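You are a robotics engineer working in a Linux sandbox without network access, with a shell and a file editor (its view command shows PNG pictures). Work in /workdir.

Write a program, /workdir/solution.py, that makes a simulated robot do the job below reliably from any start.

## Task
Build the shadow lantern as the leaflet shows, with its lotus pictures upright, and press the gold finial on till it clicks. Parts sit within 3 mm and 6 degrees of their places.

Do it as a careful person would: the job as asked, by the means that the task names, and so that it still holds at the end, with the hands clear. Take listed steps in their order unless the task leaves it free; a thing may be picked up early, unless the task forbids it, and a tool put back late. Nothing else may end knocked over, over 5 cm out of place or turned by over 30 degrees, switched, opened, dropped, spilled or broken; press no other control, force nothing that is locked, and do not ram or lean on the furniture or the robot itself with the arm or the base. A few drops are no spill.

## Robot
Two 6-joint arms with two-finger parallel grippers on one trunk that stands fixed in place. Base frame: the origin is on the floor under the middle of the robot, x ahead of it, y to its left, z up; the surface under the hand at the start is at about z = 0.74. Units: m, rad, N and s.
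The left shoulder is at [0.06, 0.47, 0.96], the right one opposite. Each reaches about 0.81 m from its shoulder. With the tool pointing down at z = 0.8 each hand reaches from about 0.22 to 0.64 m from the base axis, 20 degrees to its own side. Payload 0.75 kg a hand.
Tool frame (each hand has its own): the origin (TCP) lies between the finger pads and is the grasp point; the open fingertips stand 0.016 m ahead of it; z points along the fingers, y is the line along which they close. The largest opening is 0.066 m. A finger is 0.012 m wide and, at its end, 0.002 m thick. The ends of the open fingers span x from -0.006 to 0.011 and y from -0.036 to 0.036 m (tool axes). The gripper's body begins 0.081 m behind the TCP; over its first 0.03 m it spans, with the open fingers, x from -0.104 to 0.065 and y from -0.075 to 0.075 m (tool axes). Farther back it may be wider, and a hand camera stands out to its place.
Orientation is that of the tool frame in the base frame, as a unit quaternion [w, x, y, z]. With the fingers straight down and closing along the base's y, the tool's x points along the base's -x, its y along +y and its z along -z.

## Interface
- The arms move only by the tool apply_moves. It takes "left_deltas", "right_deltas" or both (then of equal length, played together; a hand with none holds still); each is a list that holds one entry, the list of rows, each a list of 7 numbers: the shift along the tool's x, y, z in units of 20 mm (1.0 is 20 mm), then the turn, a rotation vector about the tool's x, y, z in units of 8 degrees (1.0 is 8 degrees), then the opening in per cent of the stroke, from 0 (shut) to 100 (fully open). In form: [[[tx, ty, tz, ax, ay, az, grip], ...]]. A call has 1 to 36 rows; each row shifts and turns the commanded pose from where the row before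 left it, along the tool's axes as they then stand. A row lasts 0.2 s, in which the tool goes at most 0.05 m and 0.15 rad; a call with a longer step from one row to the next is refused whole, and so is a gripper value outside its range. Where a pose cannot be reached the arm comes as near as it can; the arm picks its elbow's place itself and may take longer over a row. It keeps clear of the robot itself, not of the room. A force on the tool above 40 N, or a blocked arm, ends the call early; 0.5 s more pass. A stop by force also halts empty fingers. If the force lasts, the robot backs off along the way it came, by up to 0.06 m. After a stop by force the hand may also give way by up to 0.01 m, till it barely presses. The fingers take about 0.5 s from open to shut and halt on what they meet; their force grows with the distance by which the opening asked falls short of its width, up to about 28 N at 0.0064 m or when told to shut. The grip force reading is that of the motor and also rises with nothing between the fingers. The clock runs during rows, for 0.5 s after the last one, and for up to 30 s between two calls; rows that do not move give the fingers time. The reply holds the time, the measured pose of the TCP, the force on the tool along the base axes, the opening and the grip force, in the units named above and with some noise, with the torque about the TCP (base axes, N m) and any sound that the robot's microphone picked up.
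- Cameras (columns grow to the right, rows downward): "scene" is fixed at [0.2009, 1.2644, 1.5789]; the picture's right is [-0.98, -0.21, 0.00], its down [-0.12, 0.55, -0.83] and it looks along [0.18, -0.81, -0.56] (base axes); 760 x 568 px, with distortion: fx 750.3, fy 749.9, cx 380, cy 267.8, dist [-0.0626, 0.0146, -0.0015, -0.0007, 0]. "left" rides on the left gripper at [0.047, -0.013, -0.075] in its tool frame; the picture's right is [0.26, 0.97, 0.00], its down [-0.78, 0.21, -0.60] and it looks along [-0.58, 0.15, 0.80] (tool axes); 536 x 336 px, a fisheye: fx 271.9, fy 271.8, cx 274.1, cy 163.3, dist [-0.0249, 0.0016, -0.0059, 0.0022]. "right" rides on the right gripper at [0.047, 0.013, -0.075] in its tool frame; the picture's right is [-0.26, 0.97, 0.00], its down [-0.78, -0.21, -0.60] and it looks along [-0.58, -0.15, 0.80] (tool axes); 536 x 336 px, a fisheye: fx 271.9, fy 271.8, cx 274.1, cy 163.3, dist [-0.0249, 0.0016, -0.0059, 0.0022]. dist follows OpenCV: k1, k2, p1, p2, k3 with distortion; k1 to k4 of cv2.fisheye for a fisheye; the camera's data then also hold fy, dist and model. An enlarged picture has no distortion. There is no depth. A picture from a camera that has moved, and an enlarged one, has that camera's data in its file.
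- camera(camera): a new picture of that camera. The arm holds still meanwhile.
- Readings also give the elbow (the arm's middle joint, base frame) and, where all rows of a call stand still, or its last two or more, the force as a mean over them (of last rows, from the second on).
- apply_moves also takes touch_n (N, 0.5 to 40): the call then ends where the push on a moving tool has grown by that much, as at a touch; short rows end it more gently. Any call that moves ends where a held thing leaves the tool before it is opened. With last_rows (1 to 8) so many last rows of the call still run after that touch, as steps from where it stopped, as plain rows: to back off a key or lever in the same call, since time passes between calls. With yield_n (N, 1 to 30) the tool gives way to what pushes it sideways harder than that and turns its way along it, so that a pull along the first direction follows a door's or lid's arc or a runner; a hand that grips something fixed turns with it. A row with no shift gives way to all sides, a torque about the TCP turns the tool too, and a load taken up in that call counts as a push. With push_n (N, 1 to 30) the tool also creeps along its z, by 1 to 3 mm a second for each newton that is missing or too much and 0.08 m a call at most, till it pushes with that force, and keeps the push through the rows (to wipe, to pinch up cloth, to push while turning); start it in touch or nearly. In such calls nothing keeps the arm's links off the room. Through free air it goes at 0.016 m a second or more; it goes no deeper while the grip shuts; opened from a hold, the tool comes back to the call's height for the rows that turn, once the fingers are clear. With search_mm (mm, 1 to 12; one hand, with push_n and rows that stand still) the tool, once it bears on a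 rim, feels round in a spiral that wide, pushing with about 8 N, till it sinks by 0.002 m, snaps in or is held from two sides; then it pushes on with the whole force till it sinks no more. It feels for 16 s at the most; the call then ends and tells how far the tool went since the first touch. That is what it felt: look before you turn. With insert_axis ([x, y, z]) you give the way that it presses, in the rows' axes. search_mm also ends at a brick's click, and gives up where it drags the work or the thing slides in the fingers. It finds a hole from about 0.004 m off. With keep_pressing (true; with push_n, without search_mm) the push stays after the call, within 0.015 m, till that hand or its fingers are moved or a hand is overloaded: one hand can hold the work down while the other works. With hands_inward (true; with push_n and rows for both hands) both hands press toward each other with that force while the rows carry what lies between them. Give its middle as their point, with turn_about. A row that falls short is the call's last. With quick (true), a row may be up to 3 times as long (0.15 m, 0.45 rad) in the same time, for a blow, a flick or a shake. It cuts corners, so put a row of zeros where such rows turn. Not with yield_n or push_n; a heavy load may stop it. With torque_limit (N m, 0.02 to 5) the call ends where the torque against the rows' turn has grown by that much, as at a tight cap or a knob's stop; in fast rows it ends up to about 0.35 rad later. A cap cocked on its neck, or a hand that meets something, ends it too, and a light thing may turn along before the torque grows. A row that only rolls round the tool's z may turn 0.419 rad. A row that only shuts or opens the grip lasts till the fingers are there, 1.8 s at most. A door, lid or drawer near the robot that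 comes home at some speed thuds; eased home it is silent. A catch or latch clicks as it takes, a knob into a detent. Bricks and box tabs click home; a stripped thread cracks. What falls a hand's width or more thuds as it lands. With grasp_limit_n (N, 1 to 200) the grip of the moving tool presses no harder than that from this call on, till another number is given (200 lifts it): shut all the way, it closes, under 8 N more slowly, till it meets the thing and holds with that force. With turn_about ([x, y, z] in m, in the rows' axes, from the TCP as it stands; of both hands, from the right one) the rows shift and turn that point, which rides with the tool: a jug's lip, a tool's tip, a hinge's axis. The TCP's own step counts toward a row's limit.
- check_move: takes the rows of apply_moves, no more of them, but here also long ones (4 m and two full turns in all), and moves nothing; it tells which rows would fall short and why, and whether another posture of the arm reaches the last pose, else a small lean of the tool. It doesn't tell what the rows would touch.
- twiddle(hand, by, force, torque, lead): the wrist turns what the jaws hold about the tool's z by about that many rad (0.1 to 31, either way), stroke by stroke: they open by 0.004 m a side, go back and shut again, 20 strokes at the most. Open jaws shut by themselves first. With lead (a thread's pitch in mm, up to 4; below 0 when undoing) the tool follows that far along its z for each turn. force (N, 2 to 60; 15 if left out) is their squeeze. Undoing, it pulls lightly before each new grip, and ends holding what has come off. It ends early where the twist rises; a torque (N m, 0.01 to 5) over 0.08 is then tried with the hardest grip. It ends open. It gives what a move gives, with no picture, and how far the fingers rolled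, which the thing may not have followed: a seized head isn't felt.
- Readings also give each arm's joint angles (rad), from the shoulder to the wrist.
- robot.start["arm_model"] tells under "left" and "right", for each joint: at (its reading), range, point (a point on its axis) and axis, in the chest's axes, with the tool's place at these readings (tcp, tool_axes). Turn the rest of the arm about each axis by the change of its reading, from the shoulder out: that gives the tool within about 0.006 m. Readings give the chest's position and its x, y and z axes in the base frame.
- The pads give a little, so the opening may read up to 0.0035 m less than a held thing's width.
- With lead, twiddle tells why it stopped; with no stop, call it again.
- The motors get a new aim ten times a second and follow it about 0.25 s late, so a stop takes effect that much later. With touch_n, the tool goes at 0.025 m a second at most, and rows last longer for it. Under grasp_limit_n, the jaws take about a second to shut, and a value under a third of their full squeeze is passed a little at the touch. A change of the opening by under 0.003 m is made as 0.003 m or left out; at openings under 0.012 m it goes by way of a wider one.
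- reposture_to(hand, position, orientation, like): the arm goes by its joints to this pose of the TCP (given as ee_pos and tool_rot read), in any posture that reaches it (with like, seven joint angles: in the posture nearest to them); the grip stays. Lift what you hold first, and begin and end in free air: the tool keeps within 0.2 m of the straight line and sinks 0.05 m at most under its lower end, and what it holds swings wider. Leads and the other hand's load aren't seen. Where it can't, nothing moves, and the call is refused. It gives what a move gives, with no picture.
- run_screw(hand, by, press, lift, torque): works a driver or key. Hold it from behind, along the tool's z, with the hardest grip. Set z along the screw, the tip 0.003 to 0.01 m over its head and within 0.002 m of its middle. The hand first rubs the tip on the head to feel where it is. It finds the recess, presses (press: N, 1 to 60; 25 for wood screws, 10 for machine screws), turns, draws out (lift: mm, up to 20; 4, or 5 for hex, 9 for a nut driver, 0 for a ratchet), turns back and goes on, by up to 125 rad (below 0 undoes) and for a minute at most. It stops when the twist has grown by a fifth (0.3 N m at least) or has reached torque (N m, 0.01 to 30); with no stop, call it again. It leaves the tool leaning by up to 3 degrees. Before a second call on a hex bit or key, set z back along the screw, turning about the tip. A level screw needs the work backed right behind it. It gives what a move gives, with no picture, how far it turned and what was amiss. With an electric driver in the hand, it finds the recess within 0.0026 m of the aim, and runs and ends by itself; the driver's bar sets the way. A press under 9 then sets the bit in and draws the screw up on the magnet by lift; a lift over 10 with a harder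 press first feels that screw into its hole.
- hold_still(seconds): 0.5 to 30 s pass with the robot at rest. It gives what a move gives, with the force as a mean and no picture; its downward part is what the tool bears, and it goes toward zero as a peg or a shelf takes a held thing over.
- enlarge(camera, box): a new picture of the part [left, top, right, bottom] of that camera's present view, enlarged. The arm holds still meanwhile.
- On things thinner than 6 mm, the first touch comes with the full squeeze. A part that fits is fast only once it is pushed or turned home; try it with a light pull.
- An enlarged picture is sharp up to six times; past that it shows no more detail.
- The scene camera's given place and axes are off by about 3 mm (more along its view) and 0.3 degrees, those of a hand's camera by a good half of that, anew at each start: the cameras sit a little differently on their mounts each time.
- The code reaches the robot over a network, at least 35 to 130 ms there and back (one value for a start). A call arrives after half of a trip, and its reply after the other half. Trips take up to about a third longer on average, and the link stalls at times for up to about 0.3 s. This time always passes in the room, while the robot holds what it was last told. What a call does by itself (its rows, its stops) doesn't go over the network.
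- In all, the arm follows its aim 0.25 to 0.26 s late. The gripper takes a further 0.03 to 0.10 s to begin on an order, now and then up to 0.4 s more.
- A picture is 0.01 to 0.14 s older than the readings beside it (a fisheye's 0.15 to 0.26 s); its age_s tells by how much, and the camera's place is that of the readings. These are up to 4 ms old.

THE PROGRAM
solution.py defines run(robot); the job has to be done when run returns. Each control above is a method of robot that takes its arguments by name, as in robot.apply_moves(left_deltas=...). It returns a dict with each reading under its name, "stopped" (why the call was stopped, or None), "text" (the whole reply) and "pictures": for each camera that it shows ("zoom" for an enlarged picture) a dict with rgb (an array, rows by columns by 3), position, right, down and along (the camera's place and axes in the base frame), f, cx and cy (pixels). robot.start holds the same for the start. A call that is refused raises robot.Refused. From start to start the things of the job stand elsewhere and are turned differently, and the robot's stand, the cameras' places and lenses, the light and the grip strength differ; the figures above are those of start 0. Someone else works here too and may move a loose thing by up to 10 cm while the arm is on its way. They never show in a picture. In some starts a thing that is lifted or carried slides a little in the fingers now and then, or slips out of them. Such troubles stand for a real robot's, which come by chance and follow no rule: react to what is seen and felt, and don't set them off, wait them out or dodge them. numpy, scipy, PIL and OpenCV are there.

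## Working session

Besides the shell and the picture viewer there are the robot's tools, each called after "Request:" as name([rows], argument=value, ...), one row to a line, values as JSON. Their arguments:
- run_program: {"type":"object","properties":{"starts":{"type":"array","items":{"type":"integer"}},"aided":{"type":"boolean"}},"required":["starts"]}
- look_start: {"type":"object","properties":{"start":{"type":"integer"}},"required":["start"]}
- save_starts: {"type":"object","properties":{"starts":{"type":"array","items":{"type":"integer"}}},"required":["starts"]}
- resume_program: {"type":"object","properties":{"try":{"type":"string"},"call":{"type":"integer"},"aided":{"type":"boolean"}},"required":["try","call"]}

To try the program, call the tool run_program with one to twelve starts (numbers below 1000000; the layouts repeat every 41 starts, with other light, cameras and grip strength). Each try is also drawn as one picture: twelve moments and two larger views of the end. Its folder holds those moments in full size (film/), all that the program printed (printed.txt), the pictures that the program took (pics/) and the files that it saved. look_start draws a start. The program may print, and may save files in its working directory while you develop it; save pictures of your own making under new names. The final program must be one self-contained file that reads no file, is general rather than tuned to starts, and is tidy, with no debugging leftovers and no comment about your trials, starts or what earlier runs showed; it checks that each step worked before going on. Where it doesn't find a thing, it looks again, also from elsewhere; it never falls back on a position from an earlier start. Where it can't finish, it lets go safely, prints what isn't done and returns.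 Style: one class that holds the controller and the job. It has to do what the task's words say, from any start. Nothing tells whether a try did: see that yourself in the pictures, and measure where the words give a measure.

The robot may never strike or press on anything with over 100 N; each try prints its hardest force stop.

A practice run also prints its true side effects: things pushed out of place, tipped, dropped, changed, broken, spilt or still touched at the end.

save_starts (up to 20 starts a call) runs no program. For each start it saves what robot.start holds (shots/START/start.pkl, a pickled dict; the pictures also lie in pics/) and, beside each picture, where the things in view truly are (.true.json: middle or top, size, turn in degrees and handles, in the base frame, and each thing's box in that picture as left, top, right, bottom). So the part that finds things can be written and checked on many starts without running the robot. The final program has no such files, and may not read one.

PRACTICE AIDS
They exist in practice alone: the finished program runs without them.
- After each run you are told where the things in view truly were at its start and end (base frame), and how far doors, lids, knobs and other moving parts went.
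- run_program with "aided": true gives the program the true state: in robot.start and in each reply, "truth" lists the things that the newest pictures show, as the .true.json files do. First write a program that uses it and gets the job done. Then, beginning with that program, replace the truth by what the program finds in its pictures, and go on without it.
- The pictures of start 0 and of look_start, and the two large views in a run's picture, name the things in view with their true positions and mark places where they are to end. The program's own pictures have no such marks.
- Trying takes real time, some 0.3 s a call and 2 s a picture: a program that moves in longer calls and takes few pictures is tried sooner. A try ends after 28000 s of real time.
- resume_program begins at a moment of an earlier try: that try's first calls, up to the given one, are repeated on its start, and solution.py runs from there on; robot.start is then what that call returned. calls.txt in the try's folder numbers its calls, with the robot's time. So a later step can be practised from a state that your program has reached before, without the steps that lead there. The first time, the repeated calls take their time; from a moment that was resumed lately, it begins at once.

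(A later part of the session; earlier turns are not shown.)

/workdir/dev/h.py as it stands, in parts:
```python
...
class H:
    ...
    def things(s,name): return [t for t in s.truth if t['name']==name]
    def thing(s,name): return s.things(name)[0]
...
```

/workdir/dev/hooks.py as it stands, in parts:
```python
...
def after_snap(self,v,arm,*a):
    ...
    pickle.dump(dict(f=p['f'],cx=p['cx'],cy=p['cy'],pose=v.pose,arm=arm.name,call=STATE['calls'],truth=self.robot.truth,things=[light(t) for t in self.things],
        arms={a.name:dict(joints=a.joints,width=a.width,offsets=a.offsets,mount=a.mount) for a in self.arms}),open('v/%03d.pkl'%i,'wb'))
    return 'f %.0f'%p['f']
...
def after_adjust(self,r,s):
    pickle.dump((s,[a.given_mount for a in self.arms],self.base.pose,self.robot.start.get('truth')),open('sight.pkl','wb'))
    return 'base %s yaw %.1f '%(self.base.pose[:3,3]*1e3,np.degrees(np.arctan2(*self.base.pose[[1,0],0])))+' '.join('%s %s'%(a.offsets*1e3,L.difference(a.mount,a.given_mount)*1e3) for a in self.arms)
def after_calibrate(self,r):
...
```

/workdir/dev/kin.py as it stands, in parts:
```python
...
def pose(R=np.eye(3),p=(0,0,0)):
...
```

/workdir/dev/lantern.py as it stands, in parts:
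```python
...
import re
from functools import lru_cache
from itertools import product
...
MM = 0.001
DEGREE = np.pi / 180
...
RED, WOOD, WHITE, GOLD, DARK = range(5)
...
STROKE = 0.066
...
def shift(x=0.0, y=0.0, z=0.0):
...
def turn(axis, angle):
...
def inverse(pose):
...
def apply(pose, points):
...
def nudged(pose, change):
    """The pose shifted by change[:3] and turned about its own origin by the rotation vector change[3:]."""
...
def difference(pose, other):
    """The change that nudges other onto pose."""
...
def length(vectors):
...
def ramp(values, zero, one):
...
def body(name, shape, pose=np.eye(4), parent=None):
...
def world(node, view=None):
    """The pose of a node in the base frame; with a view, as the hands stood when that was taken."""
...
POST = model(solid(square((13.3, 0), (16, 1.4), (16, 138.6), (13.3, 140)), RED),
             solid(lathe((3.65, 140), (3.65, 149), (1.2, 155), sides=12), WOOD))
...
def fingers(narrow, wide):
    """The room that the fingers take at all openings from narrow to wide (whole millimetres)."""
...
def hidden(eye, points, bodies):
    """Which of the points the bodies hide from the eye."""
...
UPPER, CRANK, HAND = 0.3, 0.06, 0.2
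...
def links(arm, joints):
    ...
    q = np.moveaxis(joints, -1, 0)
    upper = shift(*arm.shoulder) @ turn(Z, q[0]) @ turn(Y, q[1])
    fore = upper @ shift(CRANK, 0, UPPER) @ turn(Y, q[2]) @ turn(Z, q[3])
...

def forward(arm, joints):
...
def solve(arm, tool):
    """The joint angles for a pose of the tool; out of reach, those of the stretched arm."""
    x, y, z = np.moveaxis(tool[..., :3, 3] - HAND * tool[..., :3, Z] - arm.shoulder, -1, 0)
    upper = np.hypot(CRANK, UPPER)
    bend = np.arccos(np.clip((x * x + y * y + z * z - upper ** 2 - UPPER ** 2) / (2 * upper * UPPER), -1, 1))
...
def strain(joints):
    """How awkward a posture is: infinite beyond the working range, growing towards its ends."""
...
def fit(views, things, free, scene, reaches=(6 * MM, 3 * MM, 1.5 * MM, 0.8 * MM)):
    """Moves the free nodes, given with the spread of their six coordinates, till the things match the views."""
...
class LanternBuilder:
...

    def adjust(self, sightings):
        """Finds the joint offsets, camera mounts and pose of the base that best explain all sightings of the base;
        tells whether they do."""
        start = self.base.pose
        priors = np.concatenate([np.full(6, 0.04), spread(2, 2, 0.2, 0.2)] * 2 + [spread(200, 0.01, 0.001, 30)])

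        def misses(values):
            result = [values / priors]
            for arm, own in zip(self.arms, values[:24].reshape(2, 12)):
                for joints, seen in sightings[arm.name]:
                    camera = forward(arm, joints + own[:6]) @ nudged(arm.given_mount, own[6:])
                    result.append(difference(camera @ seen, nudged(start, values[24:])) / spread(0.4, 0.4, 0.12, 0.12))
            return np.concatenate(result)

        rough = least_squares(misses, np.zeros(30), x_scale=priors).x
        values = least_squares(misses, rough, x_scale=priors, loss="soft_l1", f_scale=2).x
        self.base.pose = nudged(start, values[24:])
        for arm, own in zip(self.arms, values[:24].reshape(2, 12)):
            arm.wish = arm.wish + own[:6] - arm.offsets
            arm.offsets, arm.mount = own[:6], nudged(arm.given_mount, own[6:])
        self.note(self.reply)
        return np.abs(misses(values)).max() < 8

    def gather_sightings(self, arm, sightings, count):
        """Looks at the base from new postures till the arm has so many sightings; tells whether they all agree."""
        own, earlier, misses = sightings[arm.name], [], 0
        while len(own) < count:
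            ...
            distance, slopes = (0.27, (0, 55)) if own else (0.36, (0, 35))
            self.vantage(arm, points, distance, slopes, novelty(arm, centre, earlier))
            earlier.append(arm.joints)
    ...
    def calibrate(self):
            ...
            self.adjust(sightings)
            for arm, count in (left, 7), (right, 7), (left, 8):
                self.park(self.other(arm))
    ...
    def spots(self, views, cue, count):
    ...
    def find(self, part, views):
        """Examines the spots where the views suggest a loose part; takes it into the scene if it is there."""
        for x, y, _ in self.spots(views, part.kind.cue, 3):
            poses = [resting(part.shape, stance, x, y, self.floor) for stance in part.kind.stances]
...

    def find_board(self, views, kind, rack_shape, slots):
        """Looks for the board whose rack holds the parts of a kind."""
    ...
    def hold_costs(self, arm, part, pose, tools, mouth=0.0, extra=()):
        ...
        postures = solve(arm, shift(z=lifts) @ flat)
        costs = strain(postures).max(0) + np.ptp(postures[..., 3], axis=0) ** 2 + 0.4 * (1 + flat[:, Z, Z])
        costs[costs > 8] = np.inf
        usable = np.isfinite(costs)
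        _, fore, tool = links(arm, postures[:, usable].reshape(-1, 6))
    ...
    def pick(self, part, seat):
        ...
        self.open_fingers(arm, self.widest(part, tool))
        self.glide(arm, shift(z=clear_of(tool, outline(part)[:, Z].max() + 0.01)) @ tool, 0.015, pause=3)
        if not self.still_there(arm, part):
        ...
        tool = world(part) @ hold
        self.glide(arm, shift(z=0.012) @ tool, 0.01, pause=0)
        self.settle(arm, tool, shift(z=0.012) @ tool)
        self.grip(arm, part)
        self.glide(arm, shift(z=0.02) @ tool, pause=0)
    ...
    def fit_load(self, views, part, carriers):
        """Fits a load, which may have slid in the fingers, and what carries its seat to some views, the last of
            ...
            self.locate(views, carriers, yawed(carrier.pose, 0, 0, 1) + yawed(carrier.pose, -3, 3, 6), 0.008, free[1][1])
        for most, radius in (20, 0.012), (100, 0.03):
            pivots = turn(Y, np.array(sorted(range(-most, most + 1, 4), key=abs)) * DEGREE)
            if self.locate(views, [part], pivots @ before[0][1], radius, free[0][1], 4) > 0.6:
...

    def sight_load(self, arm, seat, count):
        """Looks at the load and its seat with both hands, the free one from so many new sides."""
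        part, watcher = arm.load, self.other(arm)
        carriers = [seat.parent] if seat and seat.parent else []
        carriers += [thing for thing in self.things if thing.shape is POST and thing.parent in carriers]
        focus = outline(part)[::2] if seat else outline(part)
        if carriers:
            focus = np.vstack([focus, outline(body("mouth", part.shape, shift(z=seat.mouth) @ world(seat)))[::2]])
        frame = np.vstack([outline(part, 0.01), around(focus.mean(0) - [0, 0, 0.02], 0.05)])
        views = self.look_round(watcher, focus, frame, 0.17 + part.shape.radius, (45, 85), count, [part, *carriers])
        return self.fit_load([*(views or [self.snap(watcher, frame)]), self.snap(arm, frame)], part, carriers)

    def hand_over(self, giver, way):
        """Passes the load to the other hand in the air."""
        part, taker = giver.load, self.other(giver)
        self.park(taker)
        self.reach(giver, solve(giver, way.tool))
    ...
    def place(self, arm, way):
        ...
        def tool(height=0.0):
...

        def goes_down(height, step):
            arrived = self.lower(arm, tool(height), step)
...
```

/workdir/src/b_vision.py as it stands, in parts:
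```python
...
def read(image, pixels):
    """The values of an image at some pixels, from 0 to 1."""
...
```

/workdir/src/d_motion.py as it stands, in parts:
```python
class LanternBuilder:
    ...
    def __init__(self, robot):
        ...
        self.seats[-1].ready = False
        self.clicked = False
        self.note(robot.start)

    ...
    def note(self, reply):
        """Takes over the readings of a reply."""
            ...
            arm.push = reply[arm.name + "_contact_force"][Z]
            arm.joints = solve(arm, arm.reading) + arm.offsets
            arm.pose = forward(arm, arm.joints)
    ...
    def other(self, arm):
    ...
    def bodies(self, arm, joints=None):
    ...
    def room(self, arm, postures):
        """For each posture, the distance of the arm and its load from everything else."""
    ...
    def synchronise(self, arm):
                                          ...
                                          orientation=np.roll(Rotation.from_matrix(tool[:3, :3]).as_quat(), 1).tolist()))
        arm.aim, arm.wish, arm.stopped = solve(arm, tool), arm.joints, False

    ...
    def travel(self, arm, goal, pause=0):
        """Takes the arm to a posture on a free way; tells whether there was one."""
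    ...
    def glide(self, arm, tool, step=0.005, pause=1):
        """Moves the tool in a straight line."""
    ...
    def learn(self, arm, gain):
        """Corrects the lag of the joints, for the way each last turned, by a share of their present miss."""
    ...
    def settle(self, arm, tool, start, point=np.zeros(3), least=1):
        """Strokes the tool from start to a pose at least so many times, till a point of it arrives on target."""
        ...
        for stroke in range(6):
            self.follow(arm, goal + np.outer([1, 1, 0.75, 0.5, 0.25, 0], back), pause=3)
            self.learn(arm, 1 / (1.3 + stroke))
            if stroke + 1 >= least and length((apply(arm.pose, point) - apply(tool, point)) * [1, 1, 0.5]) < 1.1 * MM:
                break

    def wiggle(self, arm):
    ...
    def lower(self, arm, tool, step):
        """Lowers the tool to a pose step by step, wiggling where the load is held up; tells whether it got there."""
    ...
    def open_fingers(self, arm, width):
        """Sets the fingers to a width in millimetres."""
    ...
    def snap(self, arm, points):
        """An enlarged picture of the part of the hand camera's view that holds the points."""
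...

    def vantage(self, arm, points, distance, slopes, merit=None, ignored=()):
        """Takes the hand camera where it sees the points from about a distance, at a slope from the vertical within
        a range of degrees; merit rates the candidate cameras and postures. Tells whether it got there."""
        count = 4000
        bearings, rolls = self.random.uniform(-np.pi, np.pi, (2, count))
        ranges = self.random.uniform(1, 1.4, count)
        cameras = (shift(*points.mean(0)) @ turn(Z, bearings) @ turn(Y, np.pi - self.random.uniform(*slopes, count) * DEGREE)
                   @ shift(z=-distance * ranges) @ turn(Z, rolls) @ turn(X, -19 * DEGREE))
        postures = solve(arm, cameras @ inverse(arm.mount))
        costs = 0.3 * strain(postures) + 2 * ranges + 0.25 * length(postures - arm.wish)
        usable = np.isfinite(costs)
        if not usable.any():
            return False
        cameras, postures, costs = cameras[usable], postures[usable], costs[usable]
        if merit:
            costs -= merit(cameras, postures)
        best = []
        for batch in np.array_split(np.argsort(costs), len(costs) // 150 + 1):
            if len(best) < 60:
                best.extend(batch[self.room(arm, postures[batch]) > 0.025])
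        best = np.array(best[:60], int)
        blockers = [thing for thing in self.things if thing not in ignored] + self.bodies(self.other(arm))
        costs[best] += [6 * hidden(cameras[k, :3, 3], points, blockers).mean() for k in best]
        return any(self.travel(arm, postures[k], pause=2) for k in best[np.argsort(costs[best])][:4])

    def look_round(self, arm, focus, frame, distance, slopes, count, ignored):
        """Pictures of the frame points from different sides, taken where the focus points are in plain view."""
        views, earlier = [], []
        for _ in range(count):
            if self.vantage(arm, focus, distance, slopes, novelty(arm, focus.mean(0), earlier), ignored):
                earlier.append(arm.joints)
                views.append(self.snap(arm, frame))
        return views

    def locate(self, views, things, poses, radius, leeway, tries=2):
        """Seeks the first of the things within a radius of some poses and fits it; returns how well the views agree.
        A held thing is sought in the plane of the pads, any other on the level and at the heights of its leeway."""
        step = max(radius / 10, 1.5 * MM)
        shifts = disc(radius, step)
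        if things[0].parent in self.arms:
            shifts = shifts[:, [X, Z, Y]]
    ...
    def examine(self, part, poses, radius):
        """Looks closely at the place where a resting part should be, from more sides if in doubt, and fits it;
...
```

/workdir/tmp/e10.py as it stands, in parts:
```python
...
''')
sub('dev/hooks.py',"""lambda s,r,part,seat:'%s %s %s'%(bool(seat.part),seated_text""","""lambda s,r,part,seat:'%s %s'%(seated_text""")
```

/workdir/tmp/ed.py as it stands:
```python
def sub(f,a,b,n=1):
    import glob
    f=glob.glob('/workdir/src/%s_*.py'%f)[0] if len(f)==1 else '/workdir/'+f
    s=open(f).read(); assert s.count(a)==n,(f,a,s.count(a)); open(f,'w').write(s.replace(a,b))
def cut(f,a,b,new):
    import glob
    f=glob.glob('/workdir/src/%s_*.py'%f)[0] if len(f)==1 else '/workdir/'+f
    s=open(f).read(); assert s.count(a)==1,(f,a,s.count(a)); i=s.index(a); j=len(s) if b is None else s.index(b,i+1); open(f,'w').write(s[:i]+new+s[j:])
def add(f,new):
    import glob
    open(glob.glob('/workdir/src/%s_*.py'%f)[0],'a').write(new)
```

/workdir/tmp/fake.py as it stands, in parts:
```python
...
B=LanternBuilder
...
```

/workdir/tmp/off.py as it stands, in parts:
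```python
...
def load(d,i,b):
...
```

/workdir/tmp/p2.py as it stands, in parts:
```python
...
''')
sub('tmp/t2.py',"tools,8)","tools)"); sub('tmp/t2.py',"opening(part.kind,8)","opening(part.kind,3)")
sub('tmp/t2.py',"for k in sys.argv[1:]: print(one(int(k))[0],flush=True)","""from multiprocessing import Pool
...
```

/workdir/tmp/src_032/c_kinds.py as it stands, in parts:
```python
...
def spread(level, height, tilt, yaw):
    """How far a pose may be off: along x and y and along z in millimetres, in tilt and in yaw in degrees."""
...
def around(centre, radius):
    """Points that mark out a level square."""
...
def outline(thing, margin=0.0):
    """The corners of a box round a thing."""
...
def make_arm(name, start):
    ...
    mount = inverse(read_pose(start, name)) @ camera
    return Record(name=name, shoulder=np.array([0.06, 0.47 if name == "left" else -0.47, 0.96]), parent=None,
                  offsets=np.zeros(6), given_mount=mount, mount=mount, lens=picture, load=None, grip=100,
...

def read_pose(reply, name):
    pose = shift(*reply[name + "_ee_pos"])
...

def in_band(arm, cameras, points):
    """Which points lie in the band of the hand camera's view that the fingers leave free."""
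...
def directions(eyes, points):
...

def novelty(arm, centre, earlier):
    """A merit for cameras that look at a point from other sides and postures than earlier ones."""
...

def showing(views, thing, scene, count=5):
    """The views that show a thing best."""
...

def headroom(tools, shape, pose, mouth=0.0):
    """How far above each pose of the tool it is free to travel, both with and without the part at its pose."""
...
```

View /workdir/tmp/m.png

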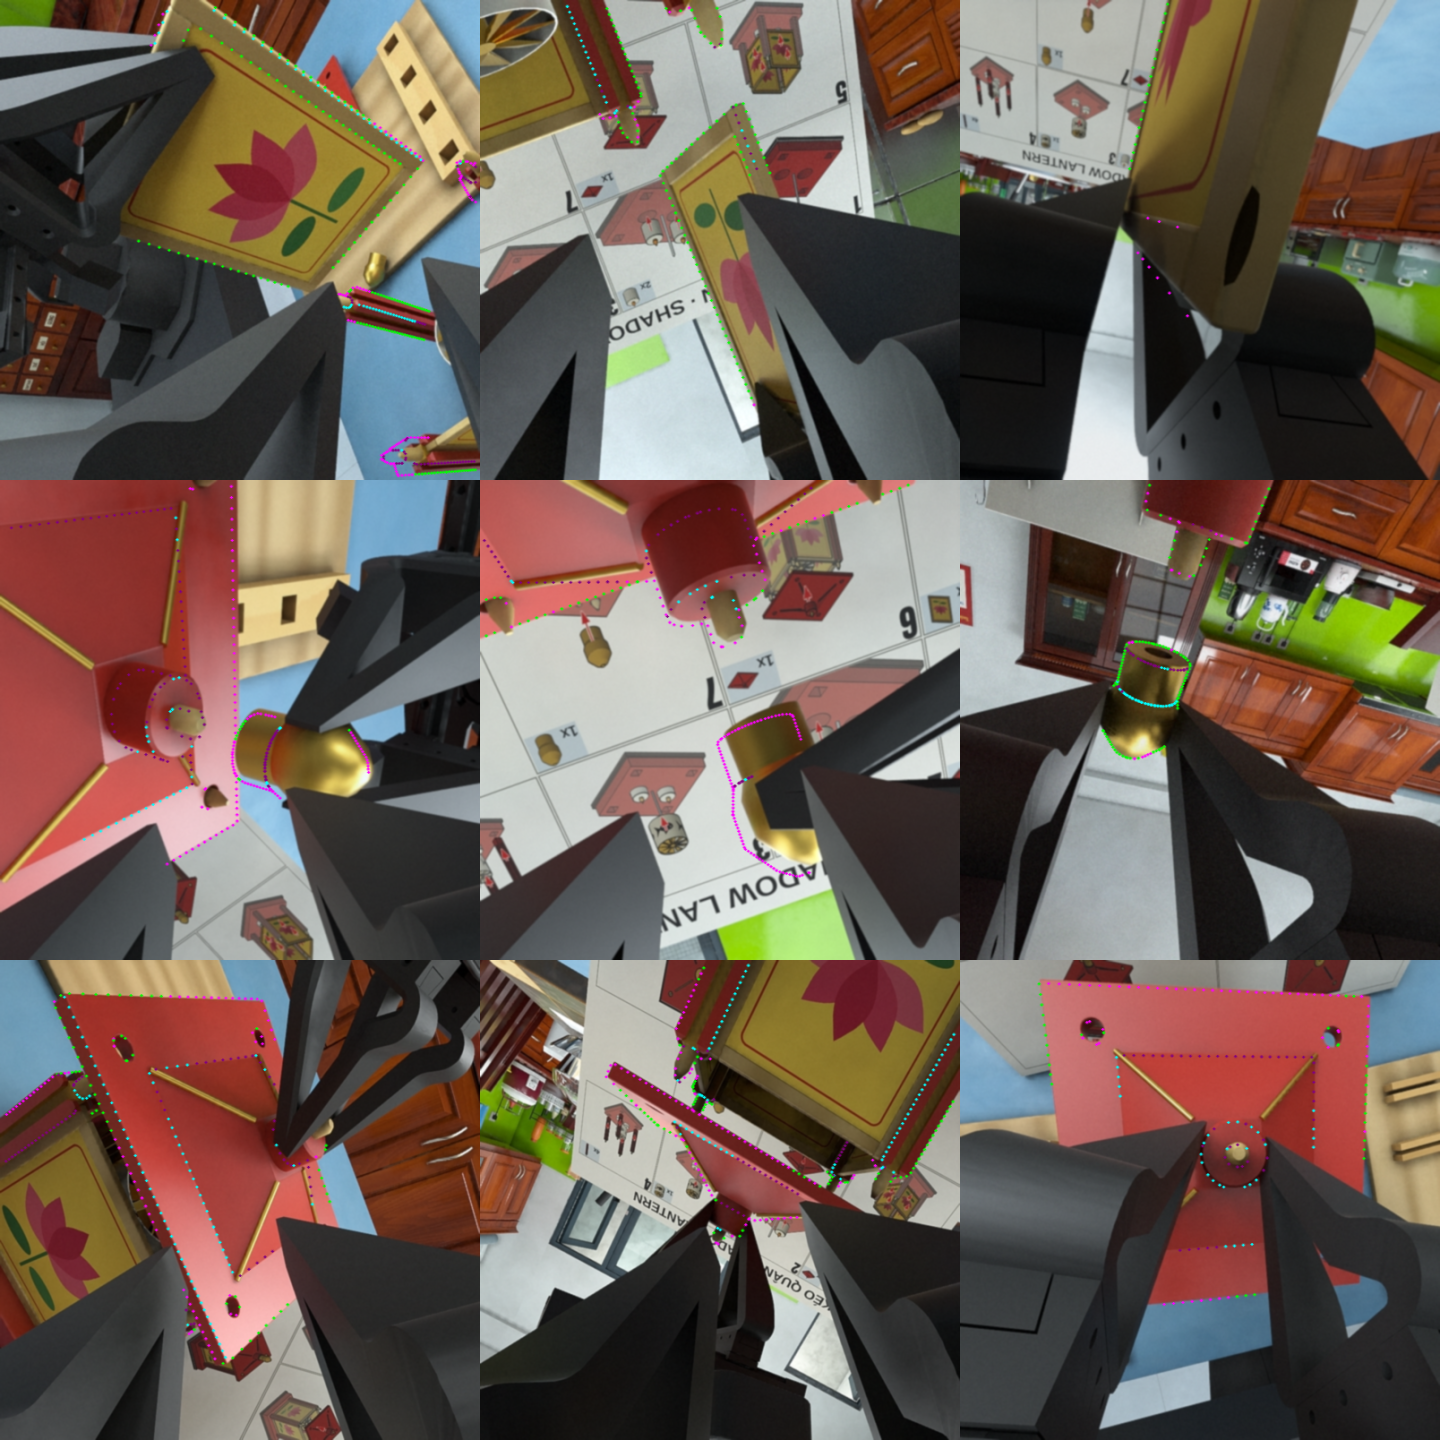

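```bash
cd /workdir/tmp && cat > e13.py <<'EOF'
from ed import *
# footing
sub('a',"upper = shift(*arm.shoulder) @ turn(Z, q[0])","upper = arm.footing @ turn(Z, q[0])")
sub('a',"    x, y, z = np.moveaxis(tool[..., :3, 3] - HAND * tool[..., :3, Z] - arm.shoulder, -1, 0)\n",
"    tool = inverse(arm.footing) @ tool\n    x, y, z = np.moveaxis(tool[..., :3, 3] - HAND * tool[..., :3, Z], -1, 0)\n")
cut('c','    return Record(name=name, shoulder=','def read_pose(','''    given = Record(footing=shift(0.06, 0.47 if name == "left" else -0.47, 0.96), mount=mount)
    return Record(name=name, given=given, footing=given.footing, mount=mount, offsets=np.zeros(6), parent=None,
                  shoulder=given.footing[:3, 3], lens=picture, load=None, grip=100, rising=np.ones(6, int),
                  lag=np.zeros((2, 6)), reserved=[], stopped=False)


def corrected(arm, errors):
    """An arm's geometry with the errors of its joints' zeros, its camera's mount and its footing."""
    return Record(offsets=errors[:6], mount=nudged(arm.given.mount, errors[6:12]),
                  footing=nudged(arm.given.footing, errors[12:]))


''')
sub('d',"arm.joints = solve(arm, arm.reading) + arm.offsets","arm.joints = solve(arm.given, arm.reading) + arm.offsets")
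sub('d',"arm.aim, arm.wish, arm.stopped = solve(arm, tool), arm.joints, False","arm.aim, arm.wish, arm.stopped = solve(arm.given, tool), arm.joints, False")
cut('e','    def adjust(','    def gather_sightings(','''    def adjust(self, sightings):
        """Finds the arms' errors and the pose of the base that best explain all sightings of the base; tells whether
        they do."""
        start = self.base.pose
        own_priors = [np.full(6, 0.04), spread(2, 2, 0.2, 0.2), spread(2, 2, 0.3, 0.01)]
        priors = np.concatenate([spread(200, 0.01, 0.001, 30), *own_priors, *own_priors])

        def misses(values):
            result = [values / priors]
            for arm, errors in zip(self.arms, values[6:].reshape(2, -1)):
                true = corrected(arm, errors)
                for joints, seen in sightings[arm.name]:
                    base = forward(true, joints + true.offsets) @ true.mount @ seen
                    result.append(difference(base, nudged(start, values[:6])) / spread(0.4, 0.4, 0.12, 0.12))
            return np.concatenate(result)

        rough = least_squares(misses, 0 * priors, x_scale=priors).x
        values = least_squares(misses, rough, x_scale=priors, loss="soft_l1", f_scale=2).x
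        self.base.pose = nudged(start, values[:6])
        for arm, errors in zip(self.arms, values[6:].reshape(2, -1)):
            arm.wish = arm.wish + errors[:6] - arm.offsets
            vars(arm).update(vars(corrected(arm, errors)))
        self.note(self.reply)
        return np.abs(misses(values)).max() < 8

''')
sub('e',"(left, 7), (right, 7), (left, 8)","(left, 8), (right, 9), (left, 9)")
sub('dev/hooks.py',"[a.given_mount for a in self.arms]","[a.given.mount for a in self.arms]")
sub('dev/hooks.py',"'%s %s'%(a.offsets*1e3,L.difference(a.mount,a.given_mount)*1e3)","'%s %s %s'%(a.offsets*1e3,L.difference(a.mount,a.given.mount)*1e3,L.difference(a.footing,a.given.footing)*1e3)")
sub('dev/hooks.py',"offsets=a.offsets,mount=a.mount)","offsets=a.offsets,mount=a.mount,footing=a.footing)")
# views
cut('d','    def vantage(','    def locate(','''    def vantage(self, arm, points, distance, slopes, merit=None, ignored=()):
        """Takes the hand camera where it sees the points from about a distance, at a slope from the vertical within
        a range of degrees; merit rates the candidate cameras and postures. Tells whether it got there."""
        if not arm.load:
            self.open_fingers(arm, STROKE / MM)
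        limits = np.array([(-180, 180), slopes, (-180, 180), (-22, -6)]) * DEGREE
        bearings, tilts, rolls, dips = self.random.uniform(*limits.T, (6000, 4)).T
        ranges = self.random.uniform(1, 1.4, len(dips))
        cameras = (shift(*points.mean(0)) @ turn(Z, bearings) @ turn(Y, np.pi - tilts) @ shift(z=-distance * ranges)
                   @ turn(Z, rolls) @ turn(X, dips))
        postures = solve(arm, cameras @ inverse(arm.mount))
        costs = 0.3 * strain(postures) + 2 * ranges + 0.25 * length(postures - arm.wish)
        usable = np.isfinite(costs)
        if not usable.any():
            return False
        cameras, postures, costs = cameras[usable], postures[usable], costs[usable]
        costs += 6 * cut_off(arm, cameras, points).mean(1) - (merit(cameras, postures) if merit else 0)
        best = []
        for batch in np.array_split(np.argsort(costs), len(costs) // 150 + 1):
            if len(best) < 60:
                best.extend(batch[self.room(arm, postures[batch]) > 0.025])
        best = np.array(best[:60], int)
        blockers = [thing for thing in self.things if thing not in ignored] + self.bodies(self.other(arm))
        costs[best] += [6 * hidden(cameras[k, :3, 3], points, blockers).mean() for k in best]
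        return any(self.travel(arm, postures[k], pause=2) for k in best[np.argsort(costs[best])][:4])

    def look_round(self, arm, focus, frame, distance, slopes, count, ignored, facing=None):
        """Pictures of the frame points from different sides, taken where the focus points are in plain view and
        a plane with the normal facing is not seen edge on."""
        views, earlier = [], []

        def merit(cameras, postures):
            slants = 1 if facing is None else np.abs(directions(cameras[:, :3, 3], focus.mean(0))[:, 0] @ facing)
            return novelty(arm, focus.mean(0), earlier, cameras, postures) + 2 * ramp(slants, 0.15, 0.6)

        for _ in range(count):
            if self.vantage(arm, focus, distance, slopes, merit, ignored):
                earlier.append(arm.joints)
                views.append(self.snap(arm, frame))
        return views

''')
cut('c','def novelty(','def showing(','''def novelty(arm, centre, earlier, cameras, postures):
    """A merit for cameras that look at a point from other sides and postures than earlier ones."""
    if not earlier:
        return 0
    before = (forward(arm, np.array(earlier)) @ arm.mount)[:, :3, 3]
    sides = length(directions(cameras[:, :3, 3], centre) - directions(before, centre)[:, 0])
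    return (2 * sides + 0.6 * np.minimum(length(postures[:, None] - np.array(earlier)), 2.5)).min(1)


''')
sub('c','def in_band(','''def cut_off(arm, cameras, points):
    """Which points lie outside the hand camera's picture or behind its own fingers."""
    pixels, width = lens_pixels(arm, cameras, points), round(arm.width / MM)
    local = apply(arm.mount @ inverse(cameras), points).reshape(-1, 3)
    behind = hidden(arm.mount[:3, 3], local, [body("fingers", fingers(width, width))]).reshape(len(cameras), -1)
    return behind | (np.abs(pixels - [arm.lens["cx"], arm.lens["cy"]]).max(-1) > 0.95 * arm.lens["cy"])


def in_band(''')
sub('e',"self.vantage(arm, points, distance, slopes, novelty(arm, centre, earlier))","self.vantage(arm, points, distance, slopes, partial(novelty, arm, centre, earlier))")
sub('a',"import lru_cache","import lru_cache, partial")
cut('g','    def sight_load(','    def hand_over(','''    def sight_load(self, arm, seat, count):
        """Looks at the load and its seat with both hands, the free one from so many new sides."""
        part, watcher = arm.load, self.other(arm)
        carriers = [seat.parent] if seat and seat.parent else []
        carriers += [thing for thing in self.things if thing.shape is POST and thing.parent in carriers]
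        focus = np.vstack([outline(part), outline(part)[::2]])
        if carriers:
            mouth = apply(shift(z=seat.mouth) @ world(seat), around(np.zeros(3), min(part.shape.radius, 0.055)))
            ground = apply(world(carriers[0]), around(np.array([0, 0, 0.028]), 0.04 + 0.4 * part.shape.radius))
            focus = np.vstack([focus, mouth, mouth, ground])
        frame = np.vstack([focus + 0.012 * side for side in np.vstack([np.eye(3), -np.eye(3)])])
        views = self.look_round(watcher, focus, frame, 0.12 + 0.7 * np.ptp(focus, axis=0).max(), (45, 85), count,
                                [part, *carriers], arm.pose[:3, Y])
        return self.fit_load([*(views or [self.snap(watcher, frame)]), self.snap(arm, frame)], part, carriers)

''')
sub('g',"""        for most, radius in (20, 0.012), (100, 0.03):
""","""            fit(views[:-1], carriers, [(view, spread(1, 1, 0.2, 0.2)) for view in views[:-1]], self.things)
        for most, radius in (20, 0.012), (100, 0.03):
""")
cut('g','        def goes_down(','        self.clicked = False\n        lift','''        def seen_at(height, count):
            held = part.pose
            seen = self.sight_load(arm, seat, count)
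            miss = difference(world(part), shift(z=height) @ world(seat) @ spot)
            part.pose = held
            return seen and length(miss[:2]) < 3.5 * MM and miss[Z] < 4 * MM and length(miss[3:5]) < 4 * DEGREE

        def goes_down(height, step):
            arrived = self.lower(arm, tool(height), step)
            return self.clicked or arrived and (seen_at(height, 0) or seen_at(height, 2))

''')
# pick
sub('c','def headroom(','''def above(tool, height):
    """The pose at a height above the tool's, on a way that stays in the plane between its fingers."""
    across = tool[:3, Y]
    return shift(*height * (np.eye(3)[Z] - across[Z] * across) / (1 - across[Z] ** 2)) @ tool


def headroom(''')
sub('g',"self.glide(arm, shift(z=clear_of(tool, outline(part)[:, Z].max() + 0.01)) @ tool, 0.015, pause=3)","self.glide(arm, above(tool, clear_of(tool, outline(part)[:, Z].max() + 0.01)), 0.015, pause=3)")
sub('g',"""        self.glide(arm, shift(z=0.012) @ tool, 0.01, pause=0)
        self.settle(arm, tool, shift(z=0.012) @ tool)
""","""        self.settle(arm, above(tool, clear_of(tool, outline(part)[:, Z].max())), arm.pose)
        self.glide(arm, above(tool, 0.01), pause=0)
        self.settle(arm, tool, above(tool, 0.01))
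""")
sub('d',"""pause=3)
            self.learn(arm, 1 / (1.3 + stroke))
""","""pause=3)
            if arm.push > 7 and arm.pose[Z, 3] > tool[Z, 3] + 5 * MM:
                raise RuntimeError(f"the {arm.name} hand has met something")
            self.learn(arm, 1 / (1.3 + stroke))
""")
sub('f',"+ 0.4 * (1 + flat[:, Z, Z])\n","+ 0.4 * (1 + flat[:, Z, Z])\n        costs += 5 * np.abs(flat[:, Z, Y])\n")
# cues
import re
s=open('/workdir/src/c_kinds.py').read()
s=re.sub(r'cue=(\([^)]*\))',r'cues=[\1]',s).replace('cues=[(GOLD, 0.06, 0.045)], stances=stances((0, 10, 17))','cues=[(GOLD, 0.06, 0.045), (WHITE, 0.04, 0.045)], stances=stances((0, 10, 17, 90))')
open('/workdir/src/c_kinds.py','w').write(s)
cut('e','        for x, y, _ in self.spots(views, part.kind.cue, 3):','    def find_board(','''        spots = [(rank, x, y, cue[2]) for cue in part.kind.cues
                 for rank, (x, y, _) in enumerate(self.spots(views, cue, 3))]
        for _, x, y, size in sorted(spots, key=lambda spot: spot[0]):
            poses = [resting(part.shape, stance, x, y, self.floor) for stance in part.kind.stances]
            if self.examine(part, poses, 0.012 + size / 5):
                self.things.append(part)
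                return True
        return False

''')
EOF
python3 e13.py && ../mk.sh && cat fake.py t2.py
```

```text
ok 0.38 1628
from off import *
import traceback
TR=pickle.load(open('/workdir/tmp/truths.pkl','rb'))
B=LanternBuilder
def setup(k):
    b=builder(); T=TR[k]; P=list(b.parts); b.things=[]; b.keep_out=LOOSE_THINGS
    for t in T:
        R=turn(Z,np.radians(t['yaw']))@turn(X,np.radians(t['tilt'])); n=t['name']
        def put(x): x.pose=shift(*t['centre'])@R@shift(*-x.shape.centre); b.things.append(x)
        if n=='lantern base': put(b.base); b.base.pose[2,3]=TABLE
        elif 'board' in n:
            x=body(n[8:],BOARD,shift(*t['centre'][:2],TABLE)@R); b.things+=[x,body(n[8:13]+' rack',POST_RACK if 'post' in n else PANEL_RACK,parent=x)]
        elif 'leaflet' not in n:
            p=[p for p in P if p.name[:-2] in n]
            if p: put(p[0]); P.remove(p[0])
    for p in P: b.parts.remove(p); b.seats.remove([s for s in b.seats if s.kind is p.kind][0])
    b.things.append(body('leaflet',LEAFLET,shift(b.base.pose[0,3]+.24,b.base.pose[1,3],TABLE)@turn(Z,-np.pi/2)))
    for a in b.arms: a.joints=a.wish=a.aim=HOME; a.pose=forward(a,HOME); a.width=.066
    b.reply={'text':'click'}; b.rows=0; b.say=[]
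    return b
def follow(s,arm,path,pause=1,**o):
    s.rows+=len(path)+pause+2.5
    if len(path)>1:
        Q=np.array(path); _,fore,tool=links(arm,Q); ign=[arm]+[p for p in s.parts if p.parent is None and p is s.cur]+([s.cur] if s.cur.parent in s.arms else [])
        g=clearance(s.bodies(arm)[2].shape,tool,s.obstacles(*ign)+s.bodies(s.other(arm))).min()
        if g<0.0005: s.say.append('HIT%.0f(%s)'%(g*1e3,sys._getframe(2).f_code.co_name))
        if not np.isfinite(strain(Q)).all(): s.say.append('LIMIT(%s)'%sys._getframe(2).f_code.co_name)
    if len(path): arm.joints=arm.wish=arm.aim=np.array(path[-1]); arm.pose=forward(arm,arm.joints)
    arm.width=arm.grip*STROKE/100 if arm.grip else s.cur.kind.thickness*MM
B.follow=follow; B.snap=lambda s,a,p:Record(name='v'); B.locate=lambda *a,**k:1; L.fit=lambda *a,**k:0; L.agreement=lambda *a:1; B.still_there=lambda *a:True; B.press=lambda *a:0
def w(n,f):
    o=getattr(B,n)
    def g(s,*a,**k): return f(o,s,*a,**k)
    setattr(B,n,g)
def pick(o,s,part,*a): s.cur=part; s.say.append('| '+part.name[:5]); return o(s,part,*a)
w('pick',pick)
def plan(o,s,part,seat,starts):
    r=o(s,part,seat,starts)
    if len(starts)==1 or 1: s.say.append('%s%s%.1f'%(r.arm.name[0].upper(),'' if r.seat is seat else 'h' if r.seat is None else 't',r.cost)) if len(starts)>1 or part.parent else 0
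    return r
w('plan',plan)
def van(o,s,*a,**k):
    r=o(s,*a,**k)
    if not r: s.say.append('NOVIEW')
    return r
w('vantage',van)
def rec(o,s): raise LookupError(str(sys.exc_info()[1]))
w('recover',rec); L.print=lambda *a:0
def one(k):
    t=time.process_time(); b=setup(k); ok='ok'
    try: b.build()
    except LookupError as e: ok='FAIL '+str(e)
    except Exception: ok=traceback.format_exc()
    return '%d %s %.0fs cpu%.0f'%(k,ok,b.rows*.2,time.process_time()-t),b.say
if __name__=='__main__':
    from multiprocessing import Pool
    ks=[int(a) for a in sys.argv[2:]] or list(TR)
    for h,s in Pool(2).imap(one,ks):
        print(h,' '.join(s if sys.argv[1]=='v' else [x for x in s if x[:3] in('HIT','LIM','NOV')]+(s[-4:] if 'ok' not in h else [])),flush=True)
from fake import *
def diag(b,part,seat):
    tools=(world(part)@part.kind.turns)[:,None]@part.kind.grasps; K=len(part.kind.grasps)
    print('  ',part.name,(middle(part)*1e3).round(),'axis',part.pose[:3,2].round(2).tolist(),'near',[(t.name,round(clearance(part.shape,part.pose[None],[t],.1)[0]*1e3)) for t in b.things if t is not part and clearance(part.shape,part.pose[None],[t],.1)[0]<.07])
    for arm in b.arms:
        c=b.hold_costs(arm,part,world(part),tools); e=b.seating(arm,part,part.kind.grasps,seat)[0]
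        flat=tools.reshape(-1,4,4); ok=np.isfinite(strain(solve(arm,flat))); hand=gripper(part.kind.thickness,opening(part.kind,3))
        g=clearance(hand,flat,b.obstacles(part),.012)
        print('    ',arm.name,'reach',ok.sum(),'clear',(g>MM).sum(),'both',(ok&(g>MM)).sum(),'best gap %.1f'%(g[ok].max(initial=-1)*1e3),'pick',c.min(0).round(1).tolist() if K<20 else np.isfinite(c).sum(),'seat',e.round(1).tolist() if K<20 else np.isfinite(e).sum())
def pp(o,s,part,seat):
    try: return o(s,part,seat)
    except RuntimeError: diag(s,part,seat); raise
w('plan_pick',pp)
def vant(o,s,*a,**k): return False
B.look_round=lambda s,*a:[0]; B.sight_load=lambda *a:0
def reach(o,s,arm,q): s.follow(arm,[q])
w('reach',reach)
from multiprocessing import Pool
for h,s in Pool(2).imap(one,[int(k) for k in sys.argv[1:]] or list(TR)):
    t=' '.join(s).split('|')[1:]; print(h,*[x.replace('  ',' ') for x in t if any(y[1:2] in('t','T') or y[:3] in('HIT','LIM') or (y[0] in 'LR' and float(y.lstrip('LRht'))>4) for y in x.split()[1:])],sep='|',flush=True)
```

```bash
cd /workdir/tmp && cat > e14.py <<'EOF'
from ed import *
sub('tmp/fake.py',"B.press=lambda *a:0","B.press=lambda s,*a:setattr(s,'clicked',True); B.fit_load=lambda *a:True")
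sub('tmp/fake.py',"a.width=.066","a.width=.066; a.push=0")
sub('tmp/t2.py',"B.sight_load=lambda *a:0","B.sight_load=lambda *a:True; B.park=lambda *a:0")
EOF
python3 e14.py; export OMP_NUM_THREADS=1 OPENBLAS_NUM_THREADS=1; time python3 t2.py 2>&1 | cut -c1-260
```

```text
0 ok 500s cpu4| tea l L1.1 HIT-13(pick) HIT-3(pick) HIT-6(pick) HIT-7(pick) HIT-8(pick) HIT-13(pick) L1.1 | drum L0.0 HIT-10(pick) HIT-10(pick) HIT-8(pick) HIT-6(pick) HIT-9(pick) L0.0 HIT-2(place) HIT-2(place) HIT-2(lower) HIT-2(lower) HIT-3(lower) HIT-3(lowe
1 ok 507s cpu8| finia Lt5.5 Lt4.5 | post L0.3 L0.2 HIT-18(place) HIT-13(place) HIT-13(place) HIT-8(lower) HIT-14(lower) HIT-19(lower) HIT-19(lower) HIT-18(place) HIT-11(place) | post L1.7 L1.0 HIT-22(place) HIT-7(place) HIT-7(place) HIT-8(lower) HIT-9(lower) H
2 ok 477s cpu3| tea l L1.1 HIT-8(pick) HIT-6(pick) HIT-4(pick) HIT-3(pick) HIT-2(pick) HIT-15(pick) L1.0 HIT-8(place) HIT-5(place) HIT-5(place) HIT-2(lower) HIT-15(lower) HIT-16(place) HIT-7(place) | drum R0.4 R0.1 HIT-12(place) HIT-12(place) HIT-9(lower) HIT-
3 ok 493s cpu4| tea l L1.2 L0.9 HIT-4(place) HIT-11(place) HIT-11(place) HIT-11(lower) HIT-4(lower) HIT-11(place) HIT-3(place) | drum R1.4 R0.4 HIT-8(place) HIT-8(place) HIT-7(lower) HIT-8(lower) HIT-9(lower) HIT-9(lower) HIT-7(lower) HIT-4(lower) HIT-4(lower)
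4 ok 488s cpu3| drum L0.2 L0.2 HIT-8(place) HIT-8(place) HIT-8(lower) HIT-9(lower) HIT-2(lower) HIT-4(lower) HIT-5(lower) HIT-8(lower) HIT-8(lower) HIT-9(place) HIT-11(place) | post L1.8 L1.1 HIT-37(place) HIT-32(place) HIT-32(place) HIT-23(lower) HIT-20(lower
5 ok 488s cpu4| tea l L1.4 HIT-7(pick) HIT-6(pick) HIT-5(pick) HIT-8(pick) HIT-7(pick) HIT-18(pick) L1.2 HIT-5(place) HIT-5(place) HIT-5(place) HIT-5(lower) HIT-5(lower) HIT-4(lower) HIT-5(place) HIT-3(place) | drum R0.9 R0.6 HIT-7(place) HIT-7(place) HIT-7(lo
6 ok 526s cpu7| tea l Rt3.5 Rt3.2 | tea l L1.2 HIT-3(pick) HIT-4(pick) HIT-1(pick) HIT-3(pick) HIT-9(pick) HIT-9(pick) L1.2 | drum L0.2 HIT-9(pick) HIT-8(pick) HIT-17(pick) HIT-16(pick) HIT-15(pick) HIT-11(pick) L0.0 | post L0.1 L0.1 HIT-12(place) HIT-19(place
7 ok 531s cpu7| tea l Rt4.6 Rt4.5 | tea l L2.5 HIT-7(pick) HIT-2(pick) HIT-21(pick) HIT-13(pick) HIT-18(pick) HIT-9(pick) L2.0 | drum Rt6.3 Rt2.4 | drum L0.4 HIT-8(pick) HIT-6(pick) HIT-5(pick) HIT-19(pick) HIT-7(pick) HIT-10(pick) L0.1 | post L0.5 L0.2 HIT-4(
8 ok 494s cpu3| post L0.7 L0.2 HIT-18(place) HIT-5(place) HIT-5(place) HIT-9(lower) HIT-9(lower) HIT-9(lower) HIT-10(lower) HIT-10(place) HIT-17(place) | post L1.7 L1.0 HIT-16(place) HIT-4(place) HIT-4(place) HIT-3(lower) HIT-9(lower) HIT-7(lower) HIT-5(lower)
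9 ok 503s cpu4| tea l L2.4 HIT-19(pick) HIT-19(pick) HIT-10(pick) HIT-11(pick) HIT-10(pick) HIT-5(pick) L1.4 HIT-7(place) HIT-6(place) | drum L0.3 HIT-8(pick) HIT-9(pick) HIT-4(pick) HIT-1(pick) HIT-8(pick) L0.0 HIT-1(place) HIT-1(place) HIT-2(lower) HIT-2(low
10 ok 526s cpu11| tea l Rt3.4 Rt3.3 | tea l L1.3 HIT-21(pick) HIT-6(pick) HIT-6(pick) HIT-7(pick) HIT-7(pick) HIT-25(pick) L1.3 | tea l L4.9 HIT-24(pick) HIT-26(pick) HIT-23(pick) HIT-22(pick) HIT-23(pick) HIT-24(pick) L4.5 | drum L0.2 HIT-23(pick) HIT-2(pick)
11 ok 515s cpu11| tea l Rt5.3 Rt7.4 | tea l L2.6 HIT-17(pick) HIT-5(pick) HIT-12(pick) HIT-12(pick) HIT-10(pick) HIT-19(pick) L2.1 | tea l R4.6 R2.8 | drum R0.3 R0.0 HIT-2(lower) HIT-2(lower) HIT-2(lower) HIT-3(lower) HIT-4(lower) HIT-3(place) HIT-2(place) | p
12 ok 544s cpu15| tea l Lt7.1 Lt5.1 | tea l Rt6.6 Rt5.8 HIT-17(place) HIT-13(place) HIT-13(place) HIT-3(lower) HIT-13(place) HIT-12(place) | tea l L3.3 HIT-7(pick) HIT-2(pick) HIT-21(pick) HIT-13(pick) HIT-19(pick) HIT-9(pick) L2.5 | drum L0.2 HIT-34(pick) HIT
13 ok 530s cpu10| tea l Lt5.0 HIT-8(pick) HIT-8(pick) Lt4.6 | tea l L2.3 L2.0 HIT-6(place) HIT-4(place) | drum L0.1 L0.0 HIT-8(place) HIT-8(place) HIT-2(lower) HIT-0(lower) HIT-1(lower) HIT-1(lower) HIT-2(lower) HIT-2(lower) HIT-3(lower) HIT-3(lower) HIT-3(pla
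14 FAIL None 464s cpu4| tea l L1.3 L1.0 HIT-14(place) HIT-5(place) HIT-5(place) HIT-4(lower) HIT-9(lower) HIT-9(place) HIT-15(place) | drum R0.6 R0.1 HIT-3(place) HIT-3(place) HIT-9(lower) HIT-3(lower) HIT-9(lower) HIT-9(lower) HIT-2(lower) HIT-3(lower) HIT-3(
15 FAIL None 30s cpu2| tea l R5.0 R4.4 
16 ok 529s cpu7| tea l Lt6.2 Lt5.7 | panel R3.5 R2.6 HIT-10(place) HIT-10(place) HIT-6(lower) HIT-18(lower) HIT-19(lower) HIT-19(lower) HIT-14(lower) HIT-12(lower) HIT-8(lower) HIT-1(lower) HIT-15(place) | panel Rh5.2 Rh4.6 L2.8 
17 ok 528s cpu9| tea l Rt6.4 Rt6.3 | tea l R4.1 R2.9 | post L1.6 L1.2 HIT-9(place) HIT-7(place) HIT-7(place) HIT-6(lower) HIT-5(lower) HIT-4(lower) HIT-2(lower) HIT-9(place) HIT-10(place) | post L0.5 L0.2 HIT-9(place) HIT-3(place) HIT-3(place) HIT-3(lower) HIT
18 FAIL None 30s cpu1
19 FAIL None 465s cpu5| post L0.7 L0.3 HIT-9(place) HIT-9(place) HIT-9(place) HIT-9(lower) HIT-7(lower) HIT-6(lower) HIT-3(lower) HIT-9(place) HIT-9(place) | post L0.1 L0.1 HIT-16(place) HIT-10(place) HIT-10(place) HIT-8(lower) HIT-14(lower) HIT-17(lower) HIT-
20 ok 507s cpu7| tea l L2.7 HIT-14(pick) HIT-4(pick) HIT-14(pick) HIT-19(pick) HIT-17(pick) HIT-16(pick) L1.4 HIT-17(place) HIT-16(place) HIT-16(place) HIT-11(lower) HIT-4(lower) HIT-13(place) HIT-14(place) | drum R0.5 R0.4 HIT-9(place) HIT-9(place) HIT-9(lowe
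21 ok 501s cpu6| tea l L1.2 HIT-2(pick) HIT-2(pick) HIT-1(pick) HIT-3(pick) HIT-1(pick) HIT-17(pick) L1.1 HIT-16(place) HIT-9(place) HIT-9(place) HIT-8(lower) HIT-6(lower) HIT-8(place) HIT-14(place) | drum R0.6 R0.1 HIT-6(place) HIT-6(place) HIT-4(lower) HIT-1
22 ok 488s cpu4| drum R1.1 R0.9 HIT-4(place) HIT-4(place) HIT-3(lower) HIT-4(lower) HIT-5(lower) HIT-5(lower) HIT-6(lower) HIT-4(lower) HIT-2(lower) HIT-3(place) HIT-7(place) | post L0.2 L0.2 HIT-17(place) HIT-4(place) HIT-4(place) HIT-5(lower) HIT-6(lower) HI
23 ok 537s cpu9| tea l Rt6.1 Rt5.0 | tea l L2.9 HIT-7(pick) HIT-3(pick) HIT-1(pick) HIT-2(pick) HIT-2(pick) HIT-9(pick) L2.2 | tea l L1.6 HIT-28(pick) HIT-13(pick) HIT-13(pick) HIT-12(pick) HIT-13(pick) HIT-33(pick) L1.0 HIT-3(place) HIT-4(place) | drum R1.1 R
24 ok 519s cpu7| finia Lt5.0 HIT-8(pick) HIT-10(pick) Lt4.2 | post L1.2 L0.8 HIT-9(place) HIT-9(place) HIT-9(place) HIT-8(lower) HIT-4(lower) HIT-8(lower) HIT-8(lower) HIT-9(place) HIT-8(place) | post L0.5 L0.4 HIT-33(place) HIT-27(place) HIT-27(place) HIT-24(
25 ok 489s cpu4| drum R0.8 R0.5 HIT-5(place) HIT-5(place) HIT-4(lower) HIT-4(lower) HIT-4(lower) HIT-4(lower) HIT-2(lower) HIT-5(lower) HIT-4(lower) HIT-3(place) HIT-5(place) | post L0.2 L0.2 HIT-6(place) HIT-6(place) HIT-6(place) HIT-6(lower) HIT-5(lower) HIT
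26 ok 542s cpu7| tea l Rt4.2 Rt5.3 | tea l L2.9 HIT-24(pick) HIT-5(pick) HIT-5(pick) HIT-12(pick) HIT-4(pick) HIT-24(pick) L2.3 
28 ok 505s cpu3| post L1.2 L0.6 HIT-9(place) HIT-10(place) HIT-10(place) HIT-8(lower) HIT-6(lower) HIT-5(lower) HIT-3(lower) HIT-10(place) HIT-8(place) | post L0.6 L0.5 HIT-17(place) HIT-11(place) HIT-11(place) HIT-1(lower) HIT-1(lower) HIT-1(place) HIT-16(pla
   tea light 1 [ 627. -201.  755.] axis [-1.0, -0.0, 0.0] near [('panel 3', 53), ('panel 4', 50), ('panel board', 19), ('panel rack', 45), ('leaflet', 61)]
     left reach 0 clear 11 both 0 best gap -1000.0 pick 0 seat 10
     right reach 62 clear 11 both 0 best gap -0.5 pick 0 seat 0
   tea light 2 [ 628. -113.  764.] axis [0.0, 0.0, 1.0] near [('panel board', 39), ('panel rack', 65), ('leaflet', 6)]
     left reach 0 clear 18 both 0 best gap -1000.0 pick 0 seat 10
     right reach 33 clear 18 both 0 best gap -0.7 pick 0 seat 0
   finial 1 [356. 175. 753.] axis [-0.91, -0.13, -0.39] near [('base', 54), ('post 4', 68), ('post board', 4), ('post  rack', 58)]
     left reach 130 clear 0 both 0 best gap -0.0 pick 0 seat 14
     right reach 5 clear 0 both 0 best gap -1.1 pick 0 seat 12
   finial 1 [202. -55. 751.] axis [-0.52, 0.86, 0.0] near [('panel board', 13)]
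     left reach 148 clear 0 both 0 best gap -0.3 pick 0 seat 14
     right reach 114 clear 0 both 0 best gap 0.5 pick 0 seat 10
29 ok 492s cpu3| post L0.7 L0.3 HIT-4(place) HIT-7(place) HIT-7(place) HIT-6(lower) HIT-7(lower) HIT-11(lower) HIT-10(lower) HIT-7(place) HIT-4(place) | post Lh3.1 Lh2.2 R0.2 HIT-10(place) HIT-5(place) HIT-5(place) HIT-3(lower) HIT-3(lower) HIT-2(lower) HIT-0(
real	1m28.534s
user	2m51.254s
sys	0m1.446s
```

```bash
cd /workdir/tmp && sed -i "s/; B.park=lambda \*a:0//" t2.py && python3 - <<'EOF'
import cv2,numpy as np,pickle
ims=[cv2.imread('/workdir/shots/%d/pics/000_scene.png'%k) for k in (15,18,14,19)]
cv2.imwrite('m.png',np.vstack([np.hstack(ims[:2]),np.hstack(ims[2:])]))
T=pickle.load(open('truths.pkl','rb'))
for k in T:
    b=[t for t in T[k] if t['name']=='lantern base'][0]
    print(k,[(np.round(np.array(t['centre'])-b['centre'],3).tolist()[:2],t['centre'][0],t['yaw']) for t in T[k] if t['name']=='shadow lantern leaflet'],end='; ')
EOF
```

```text
0 []; 1 []; 2 []; 3 []; 4 []; 5 [([0.27, 0.033], 0.655, -89.0)]; 6 []; 7 []; 8 []; 9 []; 10 []; 11 []; 12 []; 13 []; 14 []; 15 []; 16 []; 17 []; 18 []; 19 []; 20 []; 21 []; 22 [([0.251, -0.017], 0.661, -81.0)]; 23 []; 24 []; 25 [([0.276, 0.002], 0.648, -95.0)]; 26 []; 28 []; 29 []; 
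```

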